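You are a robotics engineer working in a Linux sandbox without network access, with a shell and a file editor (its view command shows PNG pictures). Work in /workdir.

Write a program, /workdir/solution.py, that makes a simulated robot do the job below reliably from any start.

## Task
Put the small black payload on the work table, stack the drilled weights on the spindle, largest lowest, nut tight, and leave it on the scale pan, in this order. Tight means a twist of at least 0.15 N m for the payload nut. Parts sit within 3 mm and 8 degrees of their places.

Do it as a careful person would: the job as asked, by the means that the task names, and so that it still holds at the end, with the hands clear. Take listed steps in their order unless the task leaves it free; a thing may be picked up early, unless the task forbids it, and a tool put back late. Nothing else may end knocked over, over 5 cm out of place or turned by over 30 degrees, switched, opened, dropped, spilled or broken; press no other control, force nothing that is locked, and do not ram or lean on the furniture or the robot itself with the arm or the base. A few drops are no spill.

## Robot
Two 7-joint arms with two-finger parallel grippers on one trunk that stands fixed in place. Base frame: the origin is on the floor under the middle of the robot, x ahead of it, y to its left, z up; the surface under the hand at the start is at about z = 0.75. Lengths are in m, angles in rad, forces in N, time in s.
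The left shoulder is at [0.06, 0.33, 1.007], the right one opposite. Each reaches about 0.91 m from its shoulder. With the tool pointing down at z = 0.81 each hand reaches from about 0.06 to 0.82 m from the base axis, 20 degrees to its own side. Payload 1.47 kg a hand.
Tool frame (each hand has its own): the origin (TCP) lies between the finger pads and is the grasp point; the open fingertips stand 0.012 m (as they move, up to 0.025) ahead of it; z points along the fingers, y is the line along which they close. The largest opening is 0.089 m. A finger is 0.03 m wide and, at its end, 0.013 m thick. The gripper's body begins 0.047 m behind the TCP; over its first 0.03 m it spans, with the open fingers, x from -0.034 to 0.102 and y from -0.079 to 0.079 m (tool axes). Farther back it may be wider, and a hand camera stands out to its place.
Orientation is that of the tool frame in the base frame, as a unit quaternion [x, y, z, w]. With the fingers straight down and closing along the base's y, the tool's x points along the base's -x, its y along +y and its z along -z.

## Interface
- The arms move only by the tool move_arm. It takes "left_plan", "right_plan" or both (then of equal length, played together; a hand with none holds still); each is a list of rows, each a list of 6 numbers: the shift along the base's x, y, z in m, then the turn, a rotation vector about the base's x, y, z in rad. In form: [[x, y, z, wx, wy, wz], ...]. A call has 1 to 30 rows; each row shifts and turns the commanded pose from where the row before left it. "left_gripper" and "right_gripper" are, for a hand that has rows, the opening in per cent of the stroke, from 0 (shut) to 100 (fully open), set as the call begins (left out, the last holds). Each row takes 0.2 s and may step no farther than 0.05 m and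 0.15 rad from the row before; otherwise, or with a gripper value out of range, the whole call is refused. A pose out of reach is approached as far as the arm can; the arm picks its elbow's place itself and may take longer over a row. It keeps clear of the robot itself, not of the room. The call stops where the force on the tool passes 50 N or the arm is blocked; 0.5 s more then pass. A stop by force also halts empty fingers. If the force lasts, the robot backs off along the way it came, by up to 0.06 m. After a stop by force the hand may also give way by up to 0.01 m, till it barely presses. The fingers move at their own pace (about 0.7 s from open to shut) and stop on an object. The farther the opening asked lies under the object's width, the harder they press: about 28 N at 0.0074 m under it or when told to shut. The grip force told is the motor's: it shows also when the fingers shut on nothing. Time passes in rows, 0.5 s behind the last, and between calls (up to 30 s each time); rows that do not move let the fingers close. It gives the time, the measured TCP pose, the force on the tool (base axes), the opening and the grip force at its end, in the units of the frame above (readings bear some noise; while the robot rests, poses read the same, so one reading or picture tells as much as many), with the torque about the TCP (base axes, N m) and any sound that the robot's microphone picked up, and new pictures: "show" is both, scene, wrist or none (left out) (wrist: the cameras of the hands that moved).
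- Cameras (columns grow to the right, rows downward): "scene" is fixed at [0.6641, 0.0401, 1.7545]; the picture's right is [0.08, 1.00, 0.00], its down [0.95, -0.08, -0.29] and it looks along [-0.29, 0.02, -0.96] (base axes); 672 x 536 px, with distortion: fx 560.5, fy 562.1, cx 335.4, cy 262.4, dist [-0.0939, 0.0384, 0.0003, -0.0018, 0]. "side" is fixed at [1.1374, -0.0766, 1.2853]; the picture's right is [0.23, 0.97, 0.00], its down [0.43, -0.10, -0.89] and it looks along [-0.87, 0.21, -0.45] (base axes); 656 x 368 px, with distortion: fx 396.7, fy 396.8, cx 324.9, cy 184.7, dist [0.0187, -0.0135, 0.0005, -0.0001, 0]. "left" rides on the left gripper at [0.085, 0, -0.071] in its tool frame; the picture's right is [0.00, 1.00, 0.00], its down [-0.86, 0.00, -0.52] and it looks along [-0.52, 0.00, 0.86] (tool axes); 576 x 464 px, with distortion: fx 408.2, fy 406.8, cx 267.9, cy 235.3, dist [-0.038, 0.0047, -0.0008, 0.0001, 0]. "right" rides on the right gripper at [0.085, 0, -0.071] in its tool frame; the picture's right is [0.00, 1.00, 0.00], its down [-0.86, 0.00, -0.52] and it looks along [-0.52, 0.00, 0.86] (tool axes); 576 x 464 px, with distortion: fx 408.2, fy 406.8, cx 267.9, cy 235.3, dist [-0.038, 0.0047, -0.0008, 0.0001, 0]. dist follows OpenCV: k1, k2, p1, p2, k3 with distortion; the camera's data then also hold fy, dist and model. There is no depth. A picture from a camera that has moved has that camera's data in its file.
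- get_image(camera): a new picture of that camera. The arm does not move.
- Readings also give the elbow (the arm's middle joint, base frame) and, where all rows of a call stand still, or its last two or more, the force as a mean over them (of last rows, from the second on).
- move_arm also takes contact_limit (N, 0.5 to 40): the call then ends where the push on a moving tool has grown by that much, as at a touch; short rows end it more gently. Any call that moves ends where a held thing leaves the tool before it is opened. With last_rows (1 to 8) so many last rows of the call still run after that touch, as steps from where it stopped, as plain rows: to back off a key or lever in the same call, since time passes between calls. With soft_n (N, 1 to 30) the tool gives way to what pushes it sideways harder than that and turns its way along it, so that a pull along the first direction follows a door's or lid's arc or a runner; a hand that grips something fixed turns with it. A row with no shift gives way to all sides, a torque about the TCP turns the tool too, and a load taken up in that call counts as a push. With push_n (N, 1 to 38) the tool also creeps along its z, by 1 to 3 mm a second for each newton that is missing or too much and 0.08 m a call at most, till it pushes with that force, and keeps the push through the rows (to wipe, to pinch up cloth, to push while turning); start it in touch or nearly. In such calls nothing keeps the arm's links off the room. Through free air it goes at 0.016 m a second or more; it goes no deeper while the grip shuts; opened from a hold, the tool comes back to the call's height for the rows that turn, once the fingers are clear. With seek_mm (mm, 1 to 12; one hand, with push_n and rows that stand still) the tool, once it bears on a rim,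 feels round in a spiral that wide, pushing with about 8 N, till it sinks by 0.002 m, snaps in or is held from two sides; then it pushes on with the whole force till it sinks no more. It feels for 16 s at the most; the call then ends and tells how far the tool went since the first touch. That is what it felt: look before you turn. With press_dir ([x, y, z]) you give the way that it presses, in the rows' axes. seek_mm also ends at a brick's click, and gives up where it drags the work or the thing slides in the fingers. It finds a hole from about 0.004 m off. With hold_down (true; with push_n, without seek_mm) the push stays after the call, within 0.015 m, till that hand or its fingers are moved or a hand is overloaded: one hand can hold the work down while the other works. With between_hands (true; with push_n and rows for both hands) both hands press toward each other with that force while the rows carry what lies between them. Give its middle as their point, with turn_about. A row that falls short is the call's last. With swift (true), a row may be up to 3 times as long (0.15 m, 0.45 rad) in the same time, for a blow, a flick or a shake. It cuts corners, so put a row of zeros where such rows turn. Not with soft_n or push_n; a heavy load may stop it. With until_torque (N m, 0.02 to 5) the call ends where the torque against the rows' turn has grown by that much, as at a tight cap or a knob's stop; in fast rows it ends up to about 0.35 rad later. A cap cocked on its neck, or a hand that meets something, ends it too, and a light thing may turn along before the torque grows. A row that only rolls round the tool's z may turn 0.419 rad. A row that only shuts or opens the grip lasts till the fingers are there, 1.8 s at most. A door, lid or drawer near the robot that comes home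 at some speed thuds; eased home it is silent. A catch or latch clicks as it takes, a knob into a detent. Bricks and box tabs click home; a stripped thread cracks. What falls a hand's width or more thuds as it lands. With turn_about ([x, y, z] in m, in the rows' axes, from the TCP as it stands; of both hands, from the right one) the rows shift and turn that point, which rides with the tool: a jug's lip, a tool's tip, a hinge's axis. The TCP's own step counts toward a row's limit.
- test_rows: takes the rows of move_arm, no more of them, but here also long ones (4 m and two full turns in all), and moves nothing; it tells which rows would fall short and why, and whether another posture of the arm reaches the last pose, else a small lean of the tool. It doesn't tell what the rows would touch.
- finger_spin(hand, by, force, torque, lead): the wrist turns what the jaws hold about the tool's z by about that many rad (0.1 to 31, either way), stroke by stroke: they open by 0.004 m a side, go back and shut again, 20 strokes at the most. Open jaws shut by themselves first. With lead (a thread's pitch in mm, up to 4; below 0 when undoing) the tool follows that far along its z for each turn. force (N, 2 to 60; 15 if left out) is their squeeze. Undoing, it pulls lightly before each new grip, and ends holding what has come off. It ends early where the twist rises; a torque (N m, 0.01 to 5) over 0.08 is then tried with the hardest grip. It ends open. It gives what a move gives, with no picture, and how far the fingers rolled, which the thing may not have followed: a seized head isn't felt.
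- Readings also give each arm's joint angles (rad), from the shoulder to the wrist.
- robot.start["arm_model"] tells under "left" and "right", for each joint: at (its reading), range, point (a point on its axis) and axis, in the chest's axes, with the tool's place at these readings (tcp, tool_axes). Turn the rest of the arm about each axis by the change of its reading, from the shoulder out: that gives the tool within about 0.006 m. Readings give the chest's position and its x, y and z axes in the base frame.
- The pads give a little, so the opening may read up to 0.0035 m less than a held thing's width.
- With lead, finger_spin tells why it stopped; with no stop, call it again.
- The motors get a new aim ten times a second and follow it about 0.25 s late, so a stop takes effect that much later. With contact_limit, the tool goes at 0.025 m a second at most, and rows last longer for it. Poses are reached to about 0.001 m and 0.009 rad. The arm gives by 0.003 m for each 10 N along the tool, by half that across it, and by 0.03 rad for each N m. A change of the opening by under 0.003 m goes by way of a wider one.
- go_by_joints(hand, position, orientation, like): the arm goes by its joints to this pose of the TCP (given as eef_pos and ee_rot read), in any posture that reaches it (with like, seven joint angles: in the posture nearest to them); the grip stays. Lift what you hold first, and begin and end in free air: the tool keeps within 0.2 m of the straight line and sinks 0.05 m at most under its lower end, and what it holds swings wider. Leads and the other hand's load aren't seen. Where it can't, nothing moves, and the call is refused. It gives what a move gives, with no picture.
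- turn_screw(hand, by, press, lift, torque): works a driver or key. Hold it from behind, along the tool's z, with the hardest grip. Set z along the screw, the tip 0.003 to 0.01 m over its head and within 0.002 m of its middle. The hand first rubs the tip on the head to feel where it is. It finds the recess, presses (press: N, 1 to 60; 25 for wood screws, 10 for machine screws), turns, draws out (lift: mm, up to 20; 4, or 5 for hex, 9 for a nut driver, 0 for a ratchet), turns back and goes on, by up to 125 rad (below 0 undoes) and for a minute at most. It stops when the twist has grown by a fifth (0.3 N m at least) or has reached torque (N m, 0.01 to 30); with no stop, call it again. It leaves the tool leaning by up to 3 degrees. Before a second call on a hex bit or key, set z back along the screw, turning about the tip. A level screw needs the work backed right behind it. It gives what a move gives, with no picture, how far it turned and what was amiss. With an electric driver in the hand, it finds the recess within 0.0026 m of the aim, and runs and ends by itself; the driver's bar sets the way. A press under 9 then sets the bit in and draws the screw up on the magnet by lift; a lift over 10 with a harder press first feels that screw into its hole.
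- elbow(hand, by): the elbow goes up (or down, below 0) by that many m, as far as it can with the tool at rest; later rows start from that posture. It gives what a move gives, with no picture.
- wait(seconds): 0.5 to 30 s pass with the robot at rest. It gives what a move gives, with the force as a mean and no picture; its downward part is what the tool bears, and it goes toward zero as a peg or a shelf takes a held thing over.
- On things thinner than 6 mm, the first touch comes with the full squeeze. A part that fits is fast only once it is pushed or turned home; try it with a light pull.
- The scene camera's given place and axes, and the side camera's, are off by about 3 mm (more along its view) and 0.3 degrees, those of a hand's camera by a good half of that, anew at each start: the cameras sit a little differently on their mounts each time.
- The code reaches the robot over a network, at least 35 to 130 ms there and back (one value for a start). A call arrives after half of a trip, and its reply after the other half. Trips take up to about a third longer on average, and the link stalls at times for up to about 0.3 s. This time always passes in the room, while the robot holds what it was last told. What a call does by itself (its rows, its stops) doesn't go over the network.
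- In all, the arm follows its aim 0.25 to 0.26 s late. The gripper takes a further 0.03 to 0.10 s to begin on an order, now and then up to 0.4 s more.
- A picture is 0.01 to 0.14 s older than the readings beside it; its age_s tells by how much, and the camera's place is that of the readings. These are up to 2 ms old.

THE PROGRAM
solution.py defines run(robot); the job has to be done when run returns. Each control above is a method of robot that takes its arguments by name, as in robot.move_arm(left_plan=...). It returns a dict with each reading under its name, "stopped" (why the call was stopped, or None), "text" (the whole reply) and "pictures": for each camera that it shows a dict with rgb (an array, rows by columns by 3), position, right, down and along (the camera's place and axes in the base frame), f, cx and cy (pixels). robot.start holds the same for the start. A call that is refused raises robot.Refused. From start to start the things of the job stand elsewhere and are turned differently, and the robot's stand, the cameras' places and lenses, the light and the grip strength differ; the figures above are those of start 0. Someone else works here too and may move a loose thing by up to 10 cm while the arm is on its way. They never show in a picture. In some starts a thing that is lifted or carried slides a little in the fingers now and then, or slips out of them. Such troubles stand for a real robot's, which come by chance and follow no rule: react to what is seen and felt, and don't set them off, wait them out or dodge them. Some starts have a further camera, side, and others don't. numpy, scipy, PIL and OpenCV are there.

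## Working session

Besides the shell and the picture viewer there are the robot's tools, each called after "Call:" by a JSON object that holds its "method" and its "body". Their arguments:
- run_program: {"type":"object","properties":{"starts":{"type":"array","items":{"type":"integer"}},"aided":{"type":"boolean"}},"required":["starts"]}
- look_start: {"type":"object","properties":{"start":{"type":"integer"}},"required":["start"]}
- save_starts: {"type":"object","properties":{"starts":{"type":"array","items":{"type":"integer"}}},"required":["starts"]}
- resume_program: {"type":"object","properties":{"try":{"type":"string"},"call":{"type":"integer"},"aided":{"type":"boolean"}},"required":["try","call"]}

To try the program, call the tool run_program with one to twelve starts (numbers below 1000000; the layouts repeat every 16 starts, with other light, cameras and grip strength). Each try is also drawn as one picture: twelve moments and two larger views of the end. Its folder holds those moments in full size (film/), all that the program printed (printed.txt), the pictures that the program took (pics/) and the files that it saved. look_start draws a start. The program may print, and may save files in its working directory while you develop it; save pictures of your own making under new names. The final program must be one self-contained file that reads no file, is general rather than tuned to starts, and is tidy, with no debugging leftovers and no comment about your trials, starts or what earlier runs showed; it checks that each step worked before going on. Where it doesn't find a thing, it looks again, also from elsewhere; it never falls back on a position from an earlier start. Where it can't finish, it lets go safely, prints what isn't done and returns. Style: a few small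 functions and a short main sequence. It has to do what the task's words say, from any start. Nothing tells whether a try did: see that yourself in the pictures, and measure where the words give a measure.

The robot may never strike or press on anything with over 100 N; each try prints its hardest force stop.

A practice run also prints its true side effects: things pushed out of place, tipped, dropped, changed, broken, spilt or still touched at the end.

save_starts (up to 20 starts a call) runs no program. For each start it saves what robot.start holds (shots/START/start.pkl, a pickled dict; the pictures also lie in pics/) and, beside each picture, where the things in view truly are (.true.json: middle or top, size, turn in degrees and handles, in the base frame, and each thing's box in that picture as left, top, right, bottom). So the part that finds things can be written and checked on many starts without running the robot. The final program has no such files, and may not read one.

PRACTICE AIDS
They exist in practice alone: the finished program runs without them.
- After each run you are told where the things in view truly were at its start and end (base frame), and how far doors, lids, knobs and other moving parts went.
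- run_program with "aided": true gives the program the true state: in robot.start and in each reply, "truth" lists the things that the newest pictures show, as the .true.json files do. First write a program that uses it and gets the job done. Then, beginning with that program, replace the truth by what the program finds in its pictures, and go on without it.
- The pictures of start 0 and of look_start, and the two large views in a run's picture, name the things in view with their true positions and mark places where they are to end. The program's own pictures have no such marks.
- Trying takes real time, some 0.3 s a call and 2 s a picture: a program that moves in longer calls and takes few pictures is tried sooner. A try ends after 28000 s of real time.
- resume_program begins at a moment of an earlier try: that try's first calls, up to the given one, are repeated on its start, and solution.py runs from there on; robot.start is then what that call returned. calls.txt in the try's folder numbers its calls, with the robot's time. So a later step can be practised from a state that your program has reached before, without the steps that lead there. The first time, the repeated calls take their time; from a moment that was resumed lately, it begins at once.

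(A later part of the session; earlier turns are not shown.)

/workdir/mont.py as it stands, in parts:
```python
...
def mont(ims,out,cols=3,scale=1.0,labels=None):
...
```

View /workdir/viz/a.png

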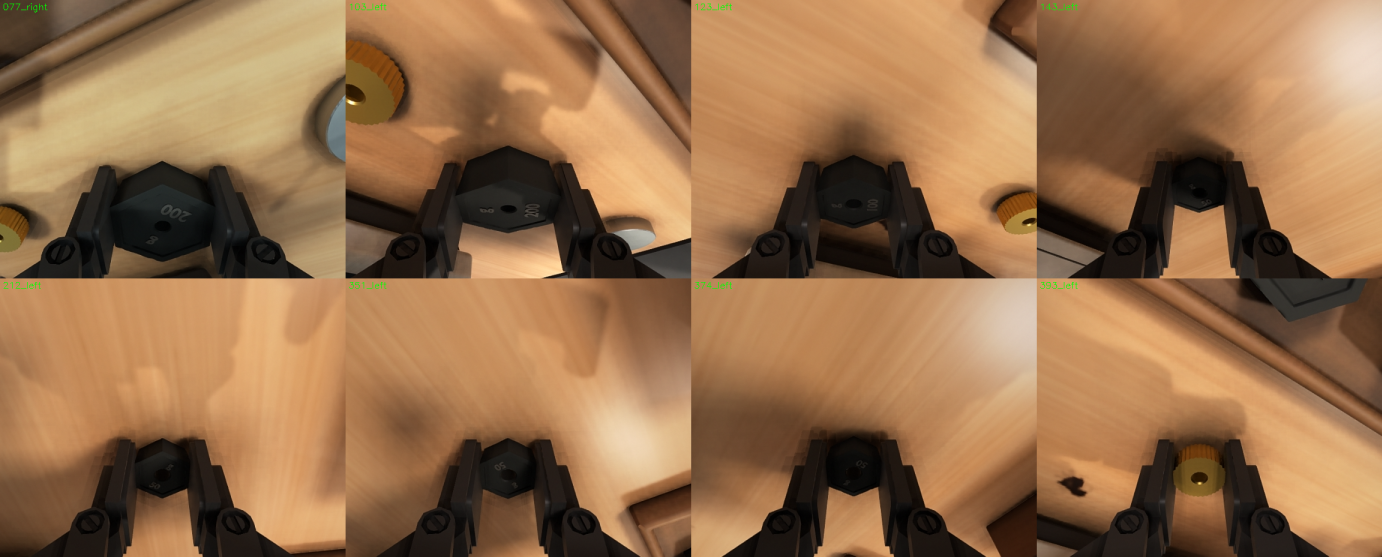

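Call:
{"method": "run_program", "body": {"starts": [116,117,120,122,1004,1013,2024,3034,4047,5057,6066,7075], "aided": false}}

```text
start 116: the program ran to its end; ended at 554 s after 254 calls; force stops 0; side effects: none; picture: runs/045_start116/film.png
truly, at the start (base frame, m): small black payload middle [0.477, 0.238, 0.875], turned 2.0 degrees; work table top [0.657, -0.15, 0.75], turned 0.0 degrees; scale pan top [0.481, 0.242, 0.857], turned -6.0 degrees; payload spindle middle [0.281, -0.001, 0.785], turned -74.0 degrees; large drilled weight middle [0.538, 0.013, 0.76], turned 116.0 degrees; medium drilled weight middle [0.243, 0.083, 0.758], turned -30.0 degrees; small drilled weight middle [0.464, -0.004, 0.756], turned -114.0 degrees; payload nut middle [0.643, 0.036, 0.757], turned -6.0 degrees; two kilo iron weight middle [0.366, 0.249, 0.879], turned 29.0 degrees; steel scale pan middle [0.425, 0.248, 0.851], turned -6.0 degrees; five hundred gram iron weight middle [0.396, -0.128, 0.769], turned -6.0 degrees; one kilo iron weight middle [0.3, -0.136, 0.773], turned 4.0 degrees; hundred gram iron weight middle [0.468, -0.106, 0.764], turned -12.0 degrees; wooden weight tray middle [0.39, -0.135, 0.758], turned 0.0 degrees; two hundred gram iron weight middle [0.468, -0.16, 0.766], turned 10.0 degrees; zero key middle [0.455, 0.114, 0.821], slid to -0.0 (shut 0.0, open 0.001)
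truly, at the end (base frame, m): small black payload middle [0.625, 0.237, 0.768], turned 2.0 degrees; work table top [0.657, -0.15, 0.75], turned 0.0 degrees; scale pan top [0.481, 0.242, 0.857], turned -6.0 degrees; payload spindle middle [0.473, 0.235, 0.892], turned -6.0 degrees; large drilled weight middle [0.472, 0.234, 0.877], turned -166.0 degrees; medium drilled weight middle [0.473, 0.234, 0.896], turned -32.0 degrees; small drilled weight middle [0.473, 0.235, 0.911], turned 23.0 degrees; payload nut middle [0.473, 0.235, 0.924], turned 44.0 degrees; lid middle [0.27, -0.485, 0.96], turned -55.0 degrees; water bottle middle [0.27, -0.485, 0.856], turned -55.0 degrees; ballast tub middle [0.378, -0.462, 0.793], turned 28.0 degrees; jar lid middle [0.585, -0.415, 0.834], turned -35.0 degrees; lab beaker middle [0.418, -0.312, 0.797], turned 65.0 degrees
truly, parts that move: zero key slides from 0 (shut) to 1 (open) mm: -0 at the start, -0 to -0 on the way, -0 at the end; scale power switch turns from -12 (shut) to 12 (open) degrees: 12 at the start, 12 to 12 on the way, 12 at the end; tare key slides from 0 (shut) to 1 (open) mm: -0 at the start, -0 to -0 on the way, -0 at the end; pieces key slides from 0 (shut) to 1 (open) mm: -0 at the start, -0 to -0 on the way, -0 at the end; memory plus key slides from 0 (shut) to 1 (open) mm: -0 at the start, -0 to -0 on the way, -0 at the end; unit key slides from 0 (shut) to 1 (open) mm: -0 at the start, -0 to -0 on the way, -0 at the end; cal key slides from 0 (shut) to 1 (open) mm: -0 at the start, -0 to -0 on the way, -0 at the end; weight case lid turns from 0 (shut) to 105 (open) degrees: -0 at the start, -0 to -0 on the way, -0 at the end
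Could not put the large weight on the spindle: the spindle is not where it was seen.
The nut is tight: 0.27 N m.
Done.

start 117: the program ran to its end; ended at 584 s after 274 calls; force stops 0; side effects: none; picture: runs/045_start117/film.png
truly, at the start (base frame, m): small black payload middle [0.495, 0.317, 0.875], turned 9.0 degrees; scale pan top [0.499, 0.321, 0.857], turned 1.0 degrees; payload spindle middle [0.259, 0.249, 0.785], turned -35.0 degrees; large drilled weight middle [0.395, 0.087, 0.76], turned -153.0 degrees; medium drilled weight middle [0.548, 0.099, 0.758], turned -80.0 degrees; small drilled weight middle [0.3, 0.079, 0.756], turned -66.0 degrees; payload nut middle [0.616, 0.152, 0.757], turned -100.0 degrees; two kilo iron weight middle [0.384, 0.314, 0.879], turned 37.0 degrees; five hundred gram iron weight middle [0.396, -0.028, 0.769], turned -6.0 degrees; one kilo iron weight middle [0.3, -0.036, 0.773], turned 4.0 degrees; hundred gram iron weight middle [0.468, -0.006, 0.764], turned -12.0 degrees; zero key middle [0.489, 0.19, 0.821], slid to -0.0 (shut 0.0, open 0.001); pieces key middle [0.484, 0.176, 0.809], slid to -0.0 (shut 0.0, open 0.001); two hundred gram iron weight middle [0.468, -0.06, 0.766], turned 10.0 degrees; wooden weight tray middle [0.39, -0.035, 0.758], turned 0.0 degrees; tare key middle [0.507, 0.191, 0.821], slid to -0.0 (shut 0.0, open 0.001)
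truly, at the end (base frame, m): small black payload middle [0.639, 0.308, 0.768], turned 8.0 degrees; work table top [0.657, -0.05, 0.75], turned 0.0 degrees; scale pan top [0.499, 0.321, 0.857], turned 1.0 degrees; payload spindle middle [0.501, 0.315, 0.892], turned 6.0 degrees; large drilled weight middle [0.5, 0.315, 0.877], turned -130.0 degrees; medium drilled weight middle [0.5, 0.315, 0.896], turned -37.0 degrees; small drilled weight middle [0.501, 0.315, 0.911], turned -35.0 degrees; payload nut middle [0.501, 0.315, 0.924], turned -86.0 degrees; lid middle [0.27, -0.385, 0.96], turned -55.0 degrees; water bottle middle [0.27, -0.385, 0.856], turned -55.0 degrees; pencil middle [0.301, -0.599, 0.825], turned 1.0 degrees; ballast tub middle [0.378, -0.362, 0.793], turned 28.0 degrees; pen pot middle [0.285, -0.6, 0.799], turned 0.0 degrees
truly, parts that move: zero key slides from 0 (shut) to 1 (open) mm: -0 at the start, -0 to -0 on the way, -0 at the end; pieces key slides from 0 (shut) to 1 (open) mm: -0 at the start, -0 to -0 on the way, -0 at the end; tare key slides from 0 (shut) to 1 (open) mm: -0 at the start, -0 to -0 on the way, -0 at the end; scale power switch turns from -12 (shut) to 12 (open) degrees: 12 at the start, 12 to 12 on the way, 12 at the end; unit key slides from 0 (shut) to 1 (open) mm: -0 at the start, -0 to -0 on the way, -0 at the end; memory plus key slides from 0 (shut) to 1 (open) mm: -0 at the start, -0 to -0 on the way, -0 at the end; weight case lid turns from 0 (shut) to 105 (open) degrees: -0 at the start, -0 to -0 on the way, -0 at the end; cal key slides from 0 (shut) to 1 (open) mm: -0 at the start, -0 to -0 on the way, -0 at the end
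Could not put the large weight on the spindle: the spindle slipped out of the fingers.
The nut is tight: 0.27 N m.
Done.

start 120: the program ran to its end; ended at 537 s after 261 calls; force stops 0; side effects: none; picture: runs/045_start120/film.png
truly, at the start (base frame, m): small black payload middle [0.657, 0.182, 0.875], turned -5.0 degrees; scale pan top [0.661, 0.185, 0.857], turned -13.0 degrees; payload spindle middle [0.396, 0.058, 0.785], turned -10.0 degrees; large drilled weight middle [0.425, -0.045, 0.76], turned 19.0 degrees; medium drilled weight middle [0.506, -0.065, 0.758], turned -84.0 degrees; small drilled weight middle [0.61, -0.031, 0.756], turned -19.0 degrees; payload nut middle [0.671, -0.06, 0.757], turned -138.0 degrees; two kilo iron weight middle [0.548, 0.204, 0.879], turned 23.0 degrees; scale power switch middle [0.484, 0.187, 0.805], turned to 12.0 degrees (shut -12.0, open 12.0); steel scale pan middle [0.607, 0.197, 0.851], turned -12.0 degrees; one kilo iron weight middle [0.4, -0.186, 0.773], turned 4.0 degrees; zero key middle [0.621, 0.06, 0.821], slid to -0.0 (shut 0.0, open 0.001); bench scale middle [0.601, 0.171, 0.802], turned -12.0 degrees; pieces key middle [0.613, 0.047, 0.809], slid to -0.0 (shut 0.0, open 0.001); five hundred gram iron weight middle [0.496, -0.178, 0.769], turned -6.0 degrees; tare key middle [0.639, 0.056, 0.821], slid to -0.0 (shut 0.0, open 0.001)
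truly, at the end (base frame, m): small black payload middle [0.401, 0.189, 0.768], turned -125.0 degrees; work table top [0.757, -0.2, 0.75], turned 0.0 degrees; scale pan top [0.661, 0.185, 0.857], turned -13.0 degrees; payload spindle middle [0.66, 0.179, 0.892], turned 49.0 degrees; large drilled weight middle [0.66, 0.179, 0.877], turned 76.0 degrees; medium drilled weight middle [0.659, 0.179, 0.896], turned -28.0 degrees; small drilled weight middle [0.659, 0.179, 0.911], turned -86.0 degrees; payload nut middle [0.66, 0.179, 0.924], turned -114.0 degrees; lid middle [0.37, -0.535, 0.96], turned -55.0 degrees; water bottle middle [0.37, -0.535, 0.856], turned -55.0 degrees; two kilo iron weight middle [0.548, 0.204, 0.879], turned 23.0 degrees; steel scale pan middle [0.607, 0.197, 0.851], turned -12.0 degrees; zero key middle [0.621, 0.06, 0.821], slid to -0.0 (shut 0.0, open 0.001); tare key middle [0.639, 0.056, 0.821], slid to -0.0 (shut 0.0, open 0.001); unit key middle [0.657, 0.052, 0.821], slid to -0.0 (shut 0.0, open 0.001); ballast tub middle [0.478, -0.512, 0.793], turned 28.0 degrees
truly, parts that move: scale power switch turns from -12 (shut) to 12 (open) degrees: 12 at the start, 12 to 12 on the way, 12 at the end; zero key slides from 0 (shut) to 1 (open) mm: -0 at the start, -0 to -0 on the way, -0 at the end; pieces key slides from 0 (shut) to 1 (open) mm: -0 at the start, -0 to -0 on the way, -0 at the end; tare key slides from 0 (shut) to 1 (open) mm: -0 at the start, -0 to -0 on the way, -0 at the end; unit key slides from 0 (shut) to 1 (open) mm: -0 at the start, -0 to -0 on the way, -0 at the end; memory plus key slides from 0 (shut) to 1 (open) mm: -0 at the start, -0 to -0 on the way, -0 at the end; cal key slides from 0 (shut) to 1 (open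) mm: -0 at the start, -0 to -0 on the way, -0 at the end; weight case lid turns from 0 (shut) to 105 (open) degrees: -0 at the start, -0 to -0 on the way, -0 at the end
Could not put the large weight on the spindle: the spindle is not where it was seen.
The nut is tight: 0.24 N m.
Done.

start 122: the program ran to its end; ended at 649 s after 302 calls; force stops 0; side effects: none; picture: runs/045_start122/film.png
truly, at the start (base frame, m): small black payload middle [0.59, 0.223, 0.875], turned 8.0 degrees; work table top [0.757, -0.15, 0.75], turned 0.0 degrees; scale pan top [0.594, 0.227, 0.857], turned 0.0 degrees; payload spindle middle [0.369, 0.135, 0.785], turned 54.0 degrees; large drilled weight middle [0.444, 0.007, 0.76], turned 113.0 degrees; medium drilled weight middle [0.595, -0.008, 0.758], turned 21.0 degrees; small drilled weight middle [0.695, 0.142, 0.756], turned 91.0 degrees; payload nut middle [0.365, -0.014, 0.757], turned -174.0 degrees; two kilo iron weight middle [0.479, 0.221, 0.879], turned 36.0 degrees; one kilo iron weight middle [0.4, -0.136, 0.773], turned 4.0 degrees; five hundred gram iron weight middle [0.496, -0.128, 0.769], turned -6.0 degrees; wooden weight tray middle [0.49, -0.135, 0.758], turned 0.0 degrees; steel scale pan middle [0.538, 0.227, 0.851], turned 0.0 degrees; scale power switch middle [0.42, 0.191, 0.805], turned to 12.0 degrees (shut -12.0, open 12.0); hundred gram iron weight middle [0.568, -0.106, 0.764], turned -12.0 degrees; two hundred gram iron weight middle [0.568, -0.16, 0.766], turned 10.0 degrees
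truly, at the end (base frame, m): small black payload middle [0.735, 0.236, 0.768], turned 8.0 degrees; work table top [0.757, -0.15, 0.75], turned 0.0 degrees; scale pan top [0.594, 0.227, 0.857], turned 0.0 degrees; payload spindle middle [0.591, 0.222, 0.892], turned 103.0 degrees; large drilled weight middle [0.591, 0.222, 0.877], turned 140.0 degrees; medium drilled weight middle [0.591, 0.221, 0.896], turned 8.0 degrees; small drilled weight middle [0.59, 0.221, 0.911], turned -136.0 degrees; payload nut middle [0.591, 0.222, 0.924], turned -154.0 degrees; lid middle [0.37, -0.485, 0.96], turned -55.0 degrees; water bottle middle [0.37, -0.485, 0.856], turned -55.0 degrees; two kilo iron weight middle [0.479, 0.221, 0.879], turned 36.0 degrees; steel scale pan middle [0.538, 0.227, 0.851], turned 0.0 degrees; unit key middle [0.618, 0.097, 0.821], slid to -0.0 (shut 0.0, open 0.001); tare key middle [0.6, 0.097, 0.821], slid to -0.0 (shut 0.0, open 0.001); zero key middle [0.582, 0.097, 0.821], slid to -0.0 (shut 0.0, open 0.001); ballast tub middle [0.478, -0.462, 0.793], turned 28.0 degrees
truly, parts that move: scale power switch turns from -12 (shut) to 12 (open) degrees: 12 at the start, 12 to 12 on the way, 12 at the end; unit key slides from 0 (shut) to 1 (open) mm: -0 at the start, -0 to -0 on the way, -0 at the end; tare key slides from 0 (shut) to 1 (open) mm: -0 at the start, -0 to -0 on the way, -0 at the end; zero key slides from 0 (shut) to 1 (open) mm: -0 at the start, -0 to -0 on the way, -0 at the end; pieces key slides from 0 (shut) to 1 (open) mm: -0 at the start, -0 to -0 on the way, -0 at the end; memory plus key slides from 0 (shut) to 1 (open) mm: -0 at the start, -0 to -0 on the way, -0 at the end; cal key slides from 0 (shut) to 1 (open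) mm: -0 at the start, -0 to -0 on the way, -0 at the end
The nut is tight: 0.26 N m.
Done.

start 1004: the program ran to its end; ended at 564 s after 256 calls; force stops 0; side effects: none; picture: runs/045_start1004/film.png
truly, at the start (base frame, m): small black payload middle [0.508, 0.263, 0.875], turned 7.0 degrees; work table top [0.657, -0.15, 0.75], turned 0.0 degrees; scale pan top [0.511, 0.267, 0.857], turned -1.0 degrees; payload spindle middle [0.27, 0.14, 0.785], turned -157.0 degrees; large drilled weight middle [0.463, 0.019, 0.76], turned 59.0 degrees; medium drilled weight middle [0.681, 0.003, 0.758], turned -166.0 degrees; small drilled weight middle [0.281, -0.03, 0.756], turned -173.0 degrees; payload nut middle [0.592, 0.011, 0.757], turned 19.0 degrees; two kilo iron weight middle [0.396, 0.263, 0.879], turned 35.0 degrees; steel scale pan middle [0.455, 0.268, 0.851], turned -1.0 degrees; scale power switch middle [0.337, 0.234, 0.805], turned to 12.0 degrees (shut -12.0, open 12.0); bench scale middle [0.455, 0.242, 0.802], turned -1.0 degrees; zero key middle [0.497, 0.136, 0.821], slid to -0.0 (shut 0.0, open 0.001); tare key middle [0.515, 0.136, 0.821], slid to -0.0 (shut 0.0, open 0.001); unit key middle [0.533, 0.136, 0.821], slid to -0.0 (shut 0.0, open 0.001); pieces key middle [0.491, 0.122, 0.809], slid to -0.0 (shut 0.0, open 0.001)
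truly, at the end (base frame, m): small black payload middle [0.655, 0.259, 0.768], turned 7.0 degrees; work table top [0.657, -0.15, 0.75], turned 0.0 degrees; scale pan top [0.511, 0.267, 0.857], turned -1.0 degrees; payload spindle middle [0.507, 0.258, 0.892], turned -99.0 degrees; large drilled weight middle [0.508, 0.259, 0.877], turned 118.0 degrees; medium drilled weight middle [0.507, 0.259, 0.896], turned -128.0 degrees; small drilled weight middle [0.507, 0.259, 0.911], turned -129.0 degrees; payload nut middle [0.507, 0.258, 0.924], turned 47.0 degrees; lid middle [0.27, -0.485, 0.96], turned -55.0 degrees; water bottle middle [0.27, -0.485, 0.856], turned -55.0 degrees; ballast tub middle [0.378, -0.462, 0.793], turned 28.0 degrees; jar lid middle [0.585, -0.415, 0.834], turned -35.0 degrees; lab beaker middle [0.418, -0.312, 0.797], turned 65.0 degrees; unit key middle [0.533, 0.136, 0.821], slid to -0.0 (shut 0.0, open 0.001); tare key middle [0.515, 0.136, 0.821], slid to -0.0 (shut 0.0, open 0.001)
truly, parts that move: scale power switch turns from -12 (shut) to 12 (open) degrees: 12 at the start, 12 to 12 on the way, 12 at the end; zero key slides from 0 (shut) to 1 (open) mm: -0 at the start, -0 to -0 on the way, -0 at the end; tare key slides from 0 (shut) to 1 (open) mm: -0 at the start, -0 to -0 on the way, -0 at the end; unit key slides from 0 (shut) to 1 (open) mm: -0 at the start, -0 to -0 on the way, -0 at the end; pieces key slides from 0 (shut) to 1 (open) mm: -0 at the start, -0 to -0 on the way, -0 at the end; memory plus key slides from 0 (shut) to 1 (open) mm: -0 at the start, -0 to -0 on the way, -0 at the end; cal key slides from 0 (shut) to 1 (open) mm: -0 at the start, -0 to -0 on the way, -0 at the end; weight case lid turns from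 0 (shut) to 105 (open) degrees: -0 at the start, -0 to -0 on the way, -0 at the end
The nut is tight: 0.26 N m.
Done.

start 1013: the program ran to its end; ended at 639 s after 305 calls; force stops 0; side effects: none; picture: runs/045_start1013/film.png
truly, at the start (base frame, m): small black payload middle [0.495, 0.317, 0.875], turned 9.0 degrees; work table top [0.657, -0.05, 0.75], turned 0.0 degrees; scale pan top [0.499, 0.321, 0.857], turned 1.0 degrees; payload spindle middle [0.259, 0.249, 0.785], turned -35.0 degrees; large drilled weight middle [0.395, 0.087, 0.76], turned -153.0 degrees; medium drilled weight middle [0.548, 0.099, 0.758], turned -80.0 degrees; small drilled weight middle [0.3, 0.079, 0.756], turned -66.0 degrees; payload nut middle [0.616, 0.152, 0.757], turned -100.0 degrees; two kilo iron weight middle [0.384, 0.314, 0.879], turned 37.0 degrees; steel scale pan middle [0.443, 0.321, 0.851], turned 1.0 degrees; scale power switch middle [0.326, 0.283, 0.805], turned to 12.0 degrees (shut -12.0, open 12.0); bench scale middle [0.443, 0.294, 0.802], turned 1.0 degrees; zero key middle [0.489, 0.19, 0.821], slid to -0.0 (shut 0.0, open 0.001); tare key middle [0.507, 0.191, 0.821], slid to -0.0 (shut 0.0, open 0.001); pieces key middle [0.484, 0.176, 0.809], slid to -0.0 (shut 0.0, open 0.001); unit key middle [0.525, 0.191, 0.821], slid to -0.0 (shut 0.0, open 0.001)
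truly, at the end (base frame, m): small black payload middle [0.638, 0.308, 0.768], turned 9.0 degrees; work table top [0.657, -0.05, 0.75], turned 0.0 degrees; scale pan top [0.499, 0.321, 0.857], turned 1.0 degrees; payload spindle middle [0.498, 0.313, 0.892], turned 6.0 degrees; large drilled weight middle [0.498, 0.313, 0.877], turned -112.0 degrees; medium drilled weight middle [0.498, 0.314, 0.896], turned -39.0 degrees; small drilled weight middle [0.498, 0.314, 0.911], turned 156.0 degrees; payload nut middle [0.498, 0.313, 0.924], turned -85.0 degrees; lid middle [0.27, -0.385, 0.96], turned -55.0 degrees; water bottle middle [0.27, -0.385, 0.856], turned -55.0 degrees; pencil middle [0.301, -0.599, 0.825], turned 1.0 degrees; ballast tub middle [0.378, -0.362, 0.793], turned 28.0 degrees; pen pot middle [0.285, -0.6, 0.799], turned 0.0 degrees
truly, parts that move: scale power switch turns from -12 (shut) to 12 (open) degrees: 12 at the start, 12 to 12 on the way, 12 at the end; zero key slides from 0 (shut) to 1 (open) mm: -0 at the start, -0 to -0 on the way, -0 at the end; tare key slides from 0 (shut) to 1 (open) mm: -0 at the start, -0 to -0 on the way, -0 at the end; pieces key slides from 0 (shut) to 1 (open) mm: -0 at the start, -0 to -0 on the way, -0 at the end; unit key slides from 0 (shut) to 1 (open) mm: -0 at the start, -0 to -0 on the way, -0 at the end; memory plus key slides from 0 (shut) to 1 (open) mm: -0 at the start, -0 to -0 on the way, -0 at the end; weight case lid turns from 0 (shut) to 105 (open) degrees: -0 at the start, -0 to -0 on the way, -0 at the end; cal key slides from 0 (shut) to 1 (open) mm: -0 at the start, -0 to -0 on the way, -0 at the end
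The nut is tight: 0.25 N m.
Done.

start 2024: the program ran to its end; ended at 617 s after 283 calls; force stops 0; side effects: none; picture: runs/045_start2024/film.png
truly, at the start (base frame, m): small black payload middle [0.657, 0.182, 0.875], turned -5.0 degrees; work table top [0.757, -0.2, 0.75], turned 0.0 degrees; scale pan top [0.661, 0.185, 0.857], turned -13.0 degrees; payload spindle middle [0.396, 0.058, 0.785], turned -10.0 degrees; large drilled weight middle [0.425, -0.045, 0.76], turned 19.0 degrees; medium drilled weight middle [0.506, -0.065, 0.758], turned -84.0 degrees; small drilled weight middle [0.61, -0.031, 0.756], turned -19.0 degrees; payload nut middle [0.671, -0.06, 0.757], turned -138.0 degrees; two kilo iron weight middle [0.548, 0.204, 0.879], turned 23.0 degrees; one kilo iron weight middle [0.4, -0.186, 0.773], turned 4.0 degrees; five hundred gram iron weight middle [0.496, -0.178, 0.769], turned -6.0 degrees; scale power switch middle [0.484, 0.187, 0.805], turned to 12.0 degrees (shut -12.0, open 12.0); wooden weight tray middle [0.49, -0.185, 0.758], turned 0.0 degrees; steel scale pan middle [0.607, 0.197, 0.851], turned -12.0 degrees; hundred gram iron weight middle [0.568, -0.156, 0.764], turned -12.0 degrees; steel weighing bowl middle [0.4, -0.35, 0.774], turned 0.0 degrees
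truly, at the end (base frame, m): small black payload middle [0.383, 0.187, 0.768], turned 116.0 degrees; work table top [0.757, -0.2, 0.75], turned 0.0 degrees; scale pan top [0.661, 0.185, 0.857], turned -13.0 degrees; payload spindle middle [0.658, 0.177, 0.892], turned 41.0 degrees; large drilled weight middle [0.658, 0.178, 0.877], turned 90.0 degrees; medium drilled weight middle [0.658, 0.178, 0.896], turned -37.0 degrees; small drilled weight middle [0.658, 0.178, 0.911], turned -121.0 degrees; payload nut middle [0.658, 0.177, 0.924], turned -117.0 degrees; lid middle [0.37, -0.535, 0.96], turned -55.0 degrees; water bottle middle [0.37, -0.535, 0.856], turned -55.0 degrees; two kilo iron weight middle [0.548, 0.204, 0.879], turned 23.0 degrees; steel scale pan middle [0.607, 0.197, 0.851], turned -12.0 degrees; zero key middle [0.621, 0.06, 0.821], slid to -0.0 (shut 0.0, open 0.001); tare key middle [0.639, 0.056, 0.821], slid to -0.0 (shut 0.0, open 0.001); unit key middle [0.657, 0.052, 0.821], slid to -0.0 (shut 0.0, open 0.001); ballast tub middle [0.478, -0.512, 0.793], turned 28.0 degrees
truly, parts that move: scale power switch turns from -12 (shut) to 12 (open) degrees: 12 at the start, 12 to 12 on the way, 12 at the end; zero key slides from 0 (shut) to 1 (open) mm: -0 at the start, -0 to -0 on the way, -0 at the end; tare key slides from 0 (shut) to 1 (open) mm: -0 at the start, -0 to -0 on the way, -0 at the end; unit key slides from 0 (shut) to 1 (open) mm: -0 at the start, -0 to -0 on the way, -0 at the end; pieces key slides from 0 (shut) to 1 (open) mm: -0 at the start, -0 to -0 on the way, -0 at the end; memory plus key slides from 0 (shut) to 1 (open) mm: -0 at the start, -0 to -0 on the way, -0 at the end; cal key slides from 0 (shut) to 1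 (open) mm: -0 at the start, -0 to -0 on the way, -0 at the end; weight case lid turns from 0 (shut) to 105 (open) degrees: -0 at the start, -0 to -0 on the way, -0 at the end
Could not put the payload on the table: the payload slipped out of the fingers.
Could not put the small weight on the spindle: the fingers missed the small weight.
The nut is tight: 0.26 N m.
Done.

start 3034: the program ran to its end; ended at 576 s after 275 calls; force stops 0; side effects: none; picture: runs/045_start3034/film.png
truly, at the start (base frame, m): small black payload middle [0.59, 0.223, 0.875], turned 8.0 degrees; work table top [0.757, -0.15, 0.75], turned 0.0 degrees; scale pan top [0.594, 0.227, 0.857], turned 0.0 degrees; payload spindle middle [0.369, 0.135, 0.785], turned 54.0 degrees; large drilled weight middle [0.444, 0.007, 0.76], turned 113.0 degrees; medium drilled weight middle [0.595, -0.008, 0.758], turned 21.0 degrees; small drilled weight middle [0.695, 0.142, 0.756], turned 91.0 degrees; payload nut middle [0.365, -0.014, 0.757], turned -174.0 degrees; two kilo iron weight middle [0.479, 0.221, 0.879], turned 36.0 degrees; one kilo iron weight middle [0.4, -0.136, 0.773], turned 4.0 degrees; five hundred gram iron weight middle [0.496, -0.128, 0.769], turned -6.0 degrees; scale power switch middle [0.42, 0.191, 0.805], turned to 12.0 degrees (shut -12.0, open 12.0); steel scale pan middle [0.538, 0.227, 0.851], turned 0.0 degrees; wooden weight tray middle [0.49, -0.135, 0.758], turned 0.0 degrees; hundred gram iron weight middle [0.568, -0.106, 0.764], turned -12.0 degrees; two hundred gram iron weight middle [0.568, -0.16, 0.766], turned 10.0 degrees
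truly, at the end (base frame, m): small black payload middle [0.73, 0.237, 0.768], turned 8.0 degrees; work table top [0.757, -0.15, 0.75], turned 0.0 degrees; scale pan top [0.594, 0.227, 0.857], turned 0.0 degrees; payload spindle middle [0.589, 0.223, 0.892], turned 94.0 degrees; large drilled weight middle [0.588, 0.223, 0.877], turned 73.0 degrees; medium drilled weight middle [0.589, 0.224, 0.896], turned 21.0 degrees; small drilled weight middle [0.589, 0.223, 0.911], turned 85.0 degrees; payload nut middle [0.589, 0.223, 0.924], turned -162.0 degrees; lid middle [0.37, -0.485, 0.96], turned -55.0 degrees; water bottle middle [0.37, -0.485, 0.856], turned -55.0 degrees; two kilo iron weight middle [0.479, 0.221, 0.879], turned 36.0 degrees; steel scale pan middle [0.538, 0.227, 0.851], turned 0.0 degrees; unit key middle [0.618, 0.097, 0.821], slid to -0.0 (shut 0.0, open 0.001); tare key middle [0.6, 0.097, 0.821], slid to -0.0 (shut 0.0, open 0.001); zero key middle [0.582, 0.097, 0.821], slid to -0.0 (shut 0.0, open 0.001); ballast tub middle [0.478, -0.462, 0.793], turned 28.0 degrees
truly, parts that move: scale power switch turns from -12 (shut) to 12 (open) degrees: 12 at the start, 12 to 12 on the way, 12 at the end; zero key slides from 0 (shut) to 1 (open) mm: -0 at the start, -0 to -0 on the way, -0 at the end; pieces key slides from 0 (shut) to 1 (open) mm: -0 at the start, -0 to -0 on the way, -0 at the end; unit key slides from 0 (shut) to 1 (open) mm: -0 at the start, -0 to -0 on the way, -0 at the end; tare key slides from 0 (shut) to 1 (open) mm: -0 at the start, -0 to -0 on the way, -0 at the end; memory plus key slides from 0 (shut) to 1 (open) mm: -0 at the start, -0 to -0 on the way, -0 at the end; cal key slides from 0 (shut) to 1 (open) mm: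 -0 at the start, -0 to -0 on the way, -0 at the end
Could not put the large weight on the spindle: the fingers missed the spindle.
The nut is tight: 0.24 N m.
Done.

start 4047: the program ran to its end; ended at 515 s after 247 calls; force stops 0; side effects: none; picture: runs/045_start4047/film.png
truly, at the start (base frame, m): small black payload middle [0.508, 0.28, 0.875], turned 10.0 degrees; work table top [0.657, -0.1, 0.75], turned 0.0 degrees; scale pan top [0.511, 0.284, 0.857], turned 2.0 degrees; payload spindle middle [0.261, 0.047, 0.785], turned -88.0 degrees; large drilled weight middle [0.362, 0.057, 0.76], turned -53.0 degrees; medium drilled weight middle [0.541, 0.066, 0.758], turned -61.0 degrees; small drilled weight middle [0.647, 0.141, 0.756], turned -14.0 degrees; payload nut middle [0.448, 0.037, 0.757], turned 167.0 degrees; two kilo iron weight middle [0.396, 0.275, 0.879], turned 38.0 degrees; steel scale pan middle [0.455, 0.283, 0.851], turned 2.0 degrees; scale power switch middle [0.339, 0.243, 0.805], turned to 12.0 degrees (shut -12.0, open 12.0); one kilo iron weight middle [0.3, -0.086, 0.773], turned 4.0 degrees; five hundred gram iron weight middle [0.396, -0.078, 0.769], turned -6.0 degrees; bench scale middle [0.456, 0.256, 0.802], turned 2.0 degrees; wooden weight tray middle [0.39, -0.085, 0.758], turned 0.0 degrees; hundred gram iron weight middle [0.468, -0.056, 0.764], turned -12.0 degrees
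truly, at the end (base frame, m): small black payload middle [0.656, 0.284, 0.768], turned 10.0 degrees; work table top [0.657, -0.1, 0.75], turned 0.0 degrees; scale pan top [0.511, 0.284, 0.857], turned 2.0 degrees; payload spindle middle [0.509, 0.279, 0.892], turned -21.0 degrees; large drilled weight middle [0.51, 0.279, 0.877], turned 33.0 degrees; medium drilled weight middle [0.51, 0.278, 0.896], turned 6.0 degrees; small drilled weight middle [0.51, 0.279, 0.911], turned -88.0 degrees; payload nut middle [0.509, 0.279, 0.924], turned -155.0 degrees; lid middle [0.27, -0.435, 0.96], turned -55.0 degrees; water bottle middle [0.27, -0.435, 0.856], turned -55.0 degrees; ballast tub middle [0.378, -0.412, 0.793], turned 28.0 degrees; pencil middle [0.301, -0.649, 0.825], turned 1.0 degrees; jar lid middle [0.585, -0.365, 0.834], turned -35.0 degrees; unit key middle [0.54, 0.155, 0.821], slid to -0.0 (shut 0.0, open 0.001); tare key middle [0.522, 0.154, 0.821], slid to -0.0 (shut 0.0, open 0.001)
truly, parts that move: scale power switch turns from -12 (shut) to 12 (open) degrees: 12 at the start, 12 to 12 on the way, 12 at the end; zero key slides from 0 (shut) to 1 (open) mm: -0 at the start, -0 to -0 on the way, -0 at the end; tare key slides from 0 (shut) to 1 (open) mm: -0 at the start, -0 to -0 on the way, -0 at the end; unit key slides from 0 (shut) to 1 (open) mm: -0 at the start, -0 to -0 on the way, -0 at the end; pieces key slides from 0 (shut) to 1 (open) mm: -0 at the start, -0 to -0 on the way, -0 at the end; memory plus key slides from 0 (shut) to 1 (open) mm: -0 at the start, -0 to -0 on the way, -0 at the end; cal key slides from 0 (shut) to 1 (open) mm: -0 at the start, -0 to -0 on the way, -0 at the end; weight case lid turns from 0 (shut) to 105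 (open) degrees: -0 at the start, -0 to -0 on the way, -0 at the end
The nut is tight: 0.24 N m.
Done.

start 5057: the program ran to its end; ended at 909 s after 362 calls; force stops 0; side effects: none; picture: runs/045_start5057/film.png
truly, at the start (base frame, m): small black payload middle [0.662, 0.182, 0.875], turned 13.0 degrees; work table top [0.807, -0.2, 0.75], turned 0.0 degrees; scale pan top [0.665, 0.186, 0.857], turned 5.0 degrees; payload spindle middle [0.415, 0.111, 0.785], turned 2.0 degrees; large drilled weight middle [0.42, -0.033, 0.76], turned 83.0 degrees; medium drilled weight middle [0.511, -0.038, 0.758], turned 174.0 degrees; small drilled weight middle [0.725, -0.133, 0.756], turned -4.0 degrees; payload nut middle [0.613, -0.087, 0.757], turned -92.0 degrees; two kilo iron weight middle [0.551, 0.171, 0.879], turned 40.0 degrees; steel scale pan middle [0.609, 0.182, 0.851], turned 5.0 degrees; scale power switch middle [0.495, 0.136, 0.805], turned to 12.0 degrees (shut -12.0, open 12.0); one kilo iron weight middle [0.45, -0.186, 0.773], turned 4.0 degrees; bench scale middle [0.611, 0.155, 0.802], turned 5.0 degrees; five hundred gram iron weight middle [0.546, -0.178, 0.769], turned -6.0 degrees; wooden weight tray middle [0.54, -0.185, 0.758], turned 0.0 degrees
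truly, at the end (base frame, m): small black payload middle [0.418, 0.259, 0.768], turned -83.0 degrees; work table top [0.807, -0.2, 0.75], turned 0.0 degrees; scale pan top [0.665, 0.186, 0.857], turned 5.0 degrees; payload spindle middle [0.664, 0.186, 0.892], turned 51.0 degrees; large drilled weight middle [0.663, 0.186, 0.877], turned 133.0 degrees; medium drilled weight middle [0.664, 0.186, 0.896], turned -115.0 degrees; small drilled weight middle [0.664, 0.187, 0.911], turned 42.0 degrees; payload nut middle [0.664, 0.186, 0.924], turned -71.0 degrees; lid middle [0.42, -0.535, 0.96], turned -55.0 degrees; water bottle middle [0.42, -0.535, 0.856], turned -55.0 degrees; two kilo iron weight middle [0.551, 0.171, 0.879], turned 40.0 degrees; steel scale pan middle [0.609, 0.182, 0.851], turned 5.0 degrees; zero key middle [0.664, 0.055, 0.821], slid to -0.0 (shut 0.0, open 0.001); tare key middle [0.682, 0.057, 0.821], slid to -0.0 (shut 0.0, open 0.001); unit key middle [0.7, 0.058, 0.821], slid to -0.0 (shut 0.0, open 0.001); pieces key middle [0.66, 0.04, 0.809], slid to -0.0 (shut 0.0, open 0.001)
truly, parts that move: scale power switch turns from -12 (shut) to 12 (open) degrees: 12 at the start, 12 to 12 on the way, 12 at the end; zero key slides from 0 (shut) to 1 (open) mm: -0 at the start, -0 to -0 on the way, -0 at the end; tare key slides from 0 (shut) to 1 (open) mm: -0 at the start, -0 to -0 on the way, -0 at the end; unit key slides from 0 (shut) to 1 (open) mm: -0 at the start, -0 to -0 on the way, -0 at the end; pieces key slides from 0 (shut) to 1 (open) mm: -0 at the start, -0 to -0 on the way, -0 at the end; memory plus key slides from 0 (shut) to 1 (open) mm: -0 at the start, -0 to -0 on the way, -0 at the end; cal key slides from 0 (shut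) to 1 (open) mm: -0 at the start, -0 to -0 on the way, -0 at the end; weight case lid turns from 0 (shut) to 105 (open) degrees: -0 at the start, -0 to -0 on the way, -0 at the end
Could not put the payload on the table: the payload slipped out of the fingers.
Could not put the payload on the table: no room to turn the payload over.
Could not free the hands: the payload slipped out of the fingers.
Could not put the payload on the table: the fingers missed the payload.
The nut is tight: 0.26 N m.
Done.

start 6066: the program ran to its end; ended at 515 s after 246 calls; force stops 0; side effects: none; picture: runs/045_start6066/film.png
truly, at the start (base frame, m): small black payload middle [0.59, 0.218, 0.875], turned 12.0 degrees; work table top [0.757, -0.2, 0.75], turned 0.0 degrees; scale pan top [0.594, 0.223, 0.857], turned 4.0 degrees; payload spindle middle [0.553, -0.05, 0.785], turned -127.0 degrees; large drilled weight middle [0.452, -0.011, 0.76], turned -137.0 degrees; medium drilled weight middle [0.721, 0.062, 0.758], turned -130.0 degrees; small drilled weight middle [0.727, -0.103, 0.756], turned -105.0 degrees; payload nut middle [0.381, -0.034, 0.757], turned -44.0 degrees; two kilo iron weight middle [0.48, 0.209, 0.879], turned 40.0 degrees; steel scale pan middle [0.538, 0.219, 0.851], turned 4.0 degrees; scale power switch middle [0.423, 0.175, 0.805], turned to 12.0 degrees (shut -12.0, open 12.0); bench scale middle [0.54, 0.193, 0.802], turned 4.0 degrees; zero key middle [0.591, 0.092, 0.821], slid to -0.0 (shut 0.0, open 0.001); tare key middle [0.609, 0.093, 0.821], slid to -0.0 (shut 0.0, open 0.001); pieces key middle [0.587, 0.077, 0.809], slid to -0.0 (shut 0.0, open 0.001); unit key middle [0.627, 0.094, 0.821], slid to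 -0.0 (shut 0.0, open 0.001)
truly, at the end (base frame, m): small black payload middle [0.737, 0.221, 0.768], turned 12.0 degrees; work table top [0.757, -0.2, 0.75], turned 0.0 degrees; scale pan top [0.594, 0.223, 0.857], turned 4.0 degrees; payload spindle middle [0.589, 0.219, 0.892], turned -77.0 degrees; large drilled weight middle [0.589, 0.22, 0.877], turned -88.0 degrees; medium drilled weight middle [0.589, 0.22, 0.896], turned -81.0 degrees; small drilled weight middle [0.589, 0.22, 0.911], turned -174.0 degrees; payload nut middle [0.589, 0.219, 0.924], turned -23.0 degrees; lid middle [0.37, -0.535, 0.96], turned -55.0 degrees; water bottle middle [0.37, -0.535, 0.856], turned -55.0 degrees; two kilo iron weight middle [0.48, 0.209, 0.879], turned 40.0 degrees; steel scale pan middle [0.538, 0.219, 0.851], turned 4.0 degrees; unit key middle [0.627, 0.094, 0.821], slid to -0.0 (shut 0.0, open 0.001); tare key middle [0.609, 0.093, 0.821], slid to -0.0 (shut 0.0, open 0.001); zero key middle [0.591, 0.092, 0.821], slid to -0.0 (shut 0.0, open 0.001); ballast tub middle [0.478, -0.512, 0.793], turned 28.0 degrees
truly, parts that move: scale power switch turns from -12 (shut) to 12 (open) degrees: 12 at the start, 12 to 12 on the way, 12 at the end; zero key slides from 0 (shut) to 1 (open) mm: -0 at the start, -0 to -0 on the way, -0 at the end; tare key slides from 0 (shut) to 1 (open) mm: -0 at the start, -0 to -0 on the way, -0 at the end; pieces key slides from 0 (shut) to 1 (open) mm: -0 at the start, -0 to -0 on the way, -0 at the end; unit key slides from 0 (shut) to 1 (open) mm: -0 at the start, -0 to -0 on the way, -0 at the end; cal key slides from 0 (shut) to 1 (open) mm: -0 at the start, -0 to -0 on the way, -0 at the end; memory plus key slides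 from 0 (shut) to 1 (open) mm: -0 at the start, -0 to -0 on the way, -0 at the end; weight case lid turns from 0 (shut) to 105 (open) degrees: -0 at the start, -0 to -0 on the way, -0 at the end
The nut is tight: 0.24 N m.
Done.

start 7075: the program ran to its end; ended at 519 s after 235 calls; force stops 0; side effects: none; picture: runs/045_start7075/film.png
truly, at the start (base frame, m): small black payload middle [0.512, 0.266, 0.875], turned 9.0 degrees; work table top [0.707, -0.15, 0.75], turned 0.0 degrees; scale pan top [0.516, 0.271, 0.857], turned 1.0 degrees; payload spindle middle [0.376, -0.003, 0.785], turned -121.0 degrees; large drilled weight middle [0.289, 0.192, 0.76], turned -21.0 degrees; medium drilled weight middle [0.538, 0.043, 0.758], turned -12.0 degrees; small drilled weight middle [0.684, 0.056, 0.756], turned 106.0 degrees; payload nut middle [0.672, -0.08, 0.757], turned 146.0 degrees; two kilo iron weight middle [0.401, 0.262, 0.879], turned 37.0 degrees; steel scale pan middle [0.46, 0.27, 0.851], turned 1.0 degrees; scale power switch middle [0.343, 0.231, 0.805], turned to 12.0 degrees (shut -12.0, open 12.0); bench scale middle [0.46, 0.243, 0.802], turned 1.0 degrees; zero key middle [0.507, 0.14, 0.821], slid to -0.0 (shut 0.0, open 0.001); tare key middle [0.524, 0.14, 0.821], slid to -0.0 (shut 0.0, open 0.001); pieces key middle [0.502, 0.125, 0.809], slid to -0.0 (shut 0.0, open 0.001); unit key middle [0.542, 0.14, 0.821], slid to -0.0 (shut 0.0, open 0.001)
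truly, at the end (base frame, m): small black payload middle [0.654, 0.263, 0.768], turned 29.0 degrees; work table top [0.707, -0.15, 0.75], turned 0.0 degrees; scale pan top [0.516, 0.271, 0.857], turned 1.0 degrees; payload spindle middle [0.509, 0.261, 0.892], turned -45.0 degrees; large drilled weight middle [0.509, 0.261, 0.877], turned 56.0 degrees; medium drilled weight middle [0.51, 0.261, 0.896], turned 65.0 degrees; small drilled weight middle [0.51, 0.26, 0.911], turned -177.0 degrees; payload nut middle [0.509, 0.261, 0.924], turned -172.0 degrees; lid middle [0.32, -0.485, 0.96], turned -55.0 degrees; water bottle middle [0.32, -0.485, 0.856], turned -55.0 degrees; ballast tub middle [0.428, -0.462, 0.793], turned 28.0 degrees; unit key middle [0.542, 0.14, 0.821], slid to -0.0 (shut 0.0, open 0.001); tare key middle [0.524, 0.14, 0.821], slid to -0.0 (shut 0.0, open 0.001); lab beaker middle [0.468, -0.312, 0.797], turned 65.0 degrees; zero key middle [0.507, 0.14, 0.821], slid to -0.0 (shut 0.0, open 0.001)
truly, parts that move: scale power switch turns from -12 (shut) to 12 (open) degrees: 12 at the start, 12 to 12 on the way, 12 at the end; zero key slides from 0 (shut) to 1 (open) mm: -0 at the start, -0 to -0 on the way, -0 at the end; tare key slides from 0 (shut) to 1 (open) mm: -0 at the start, -0 to -0 on the way, -0 at the end; pieces key slides from 0 (shut) to 1 (open) mm: -0 at the start, -0 to -0 on the way, -0 at the end; unit key slides from 0 (shut) to 1 (open) mm: -0 at the start, -0 to -0 on the way, -0 at the end; memory plus key slides from 0 (shut) to 1 (open) mm: -0 at the start, -0 to -0 on the way, -0 at the end; cal key slides from 0 (shut) to 1 (open) mm: -0 at the start, -0 to -0 on the way, -0 at the end; weight case lid turns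 from 0 (shut) to 105 (open) degrees: -0 at the start, -0 to -0 on the way, -0 at the end
The nut is tight: 0.29 N m.
Done.
```

```bash
cd /workdir; md5sum solution.py runs/045_start7075/solution.py runs/043_start102/solution.py; echo "slips:"; grep -c "slipped out" runs/04[35]_start*/printed.txt | grep -v ":0" | sed 's/runs.04._start//; s/.printed.txt//' | tr '\n' ' '; echo; cat runs/04[35]_start*/printed.txt | grep -c "slipped out"; cat runs/04[35]_start*/printed.txt | sed 's/.*: the/the/; s/\(large\|medium\|small\) weight/weight/' | grep -v "is tight" | sort | uniq -c | sort -rn; cat runs/04[35]_start*/printed.txt | grep "is tight" | sort | sed -n '1p;$p'; cat > t_end.py <<'E'
import glob,cv2; from mont import mont
R=sorted(glob.glob('runs/04[35]_start*'))
ims=[cv2.imread(sorted(glob.glob(r+'/film/*.png'))[-1]) for r in R]
h,w=ims[0].shape[:2]
mont([i[int(.3*h):,int(.35*w):int(.9*w)] for i in ims],'viz/a.png',6,0.68,[r.split('start')[1] for r in R])
E
./py t_end.py
```

```text
613490b9efdc405b2252dcefa1b878ac  solution.py
613490b9efdc405b2252dcefa1b878ac  runs/045_start7075/solution.py
613490b9efdc405b2252dcefa1b878ac  runs/043_start102/solution.py
slips:
102:2 103:1 108:4 110:3 111:6 112:1 113:4 115:1 117:1 2024:1 5057:2 
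26
     24 Done.
     18 the weight slipped out of the fingers.
      4 the payload slipped out of the fingers.
      3 the spindle is not where it was seen.
      3 the nut slipped out of the fingers.
      2 the weight would not go on the rod.
      2 the fingers missed the weight.
      2 the fingers missed the spindle.
      1 the spindle slipped out of the fingers.
      1 the nut has not caught the thread.
      1 the fingers missed the payload.
      1 the fingers missed the nut.
      1 Could not put the payload on the table: no room to turn the payload over.
The nut is tight: 0.20 N m.
The nut is tight: 0.30 N m.
```

View /workdir/viz/a.png

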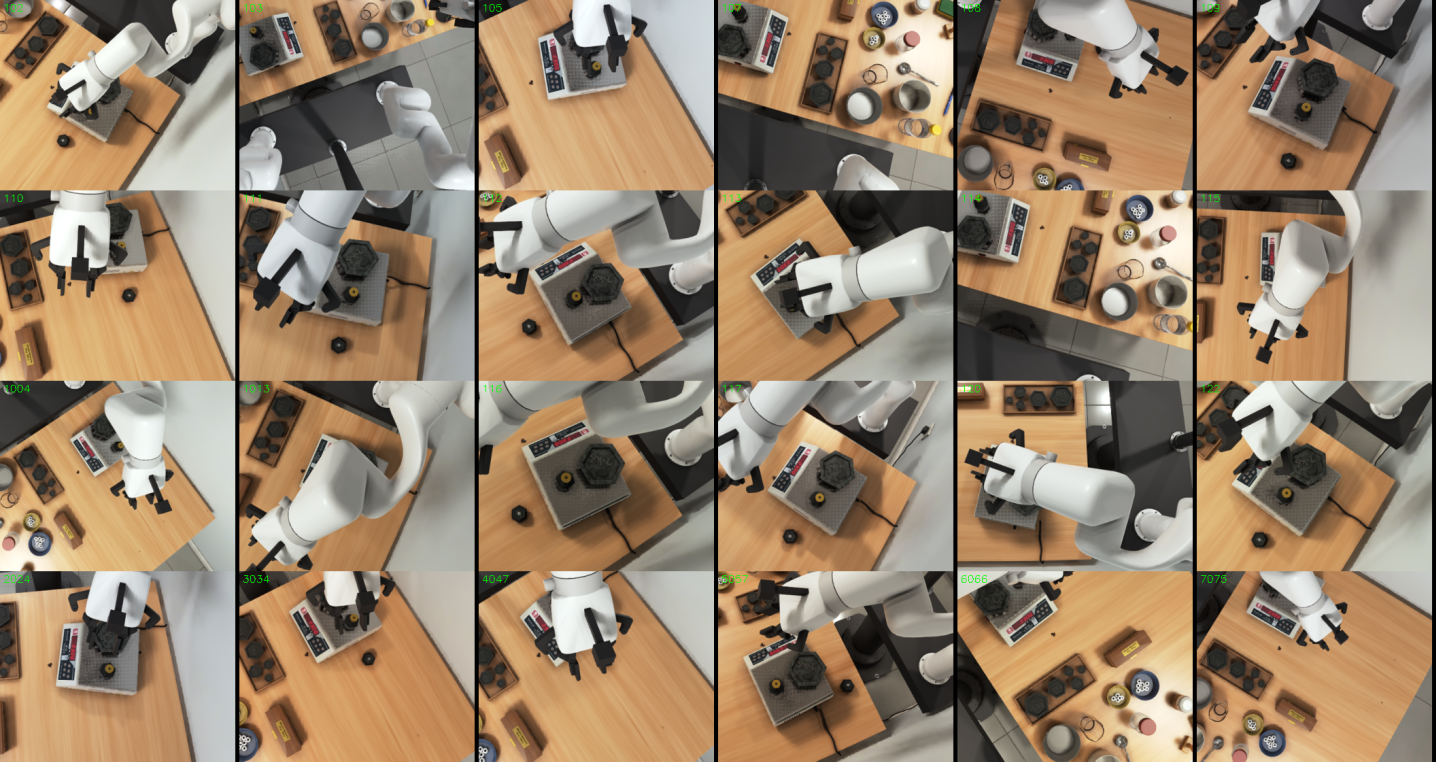

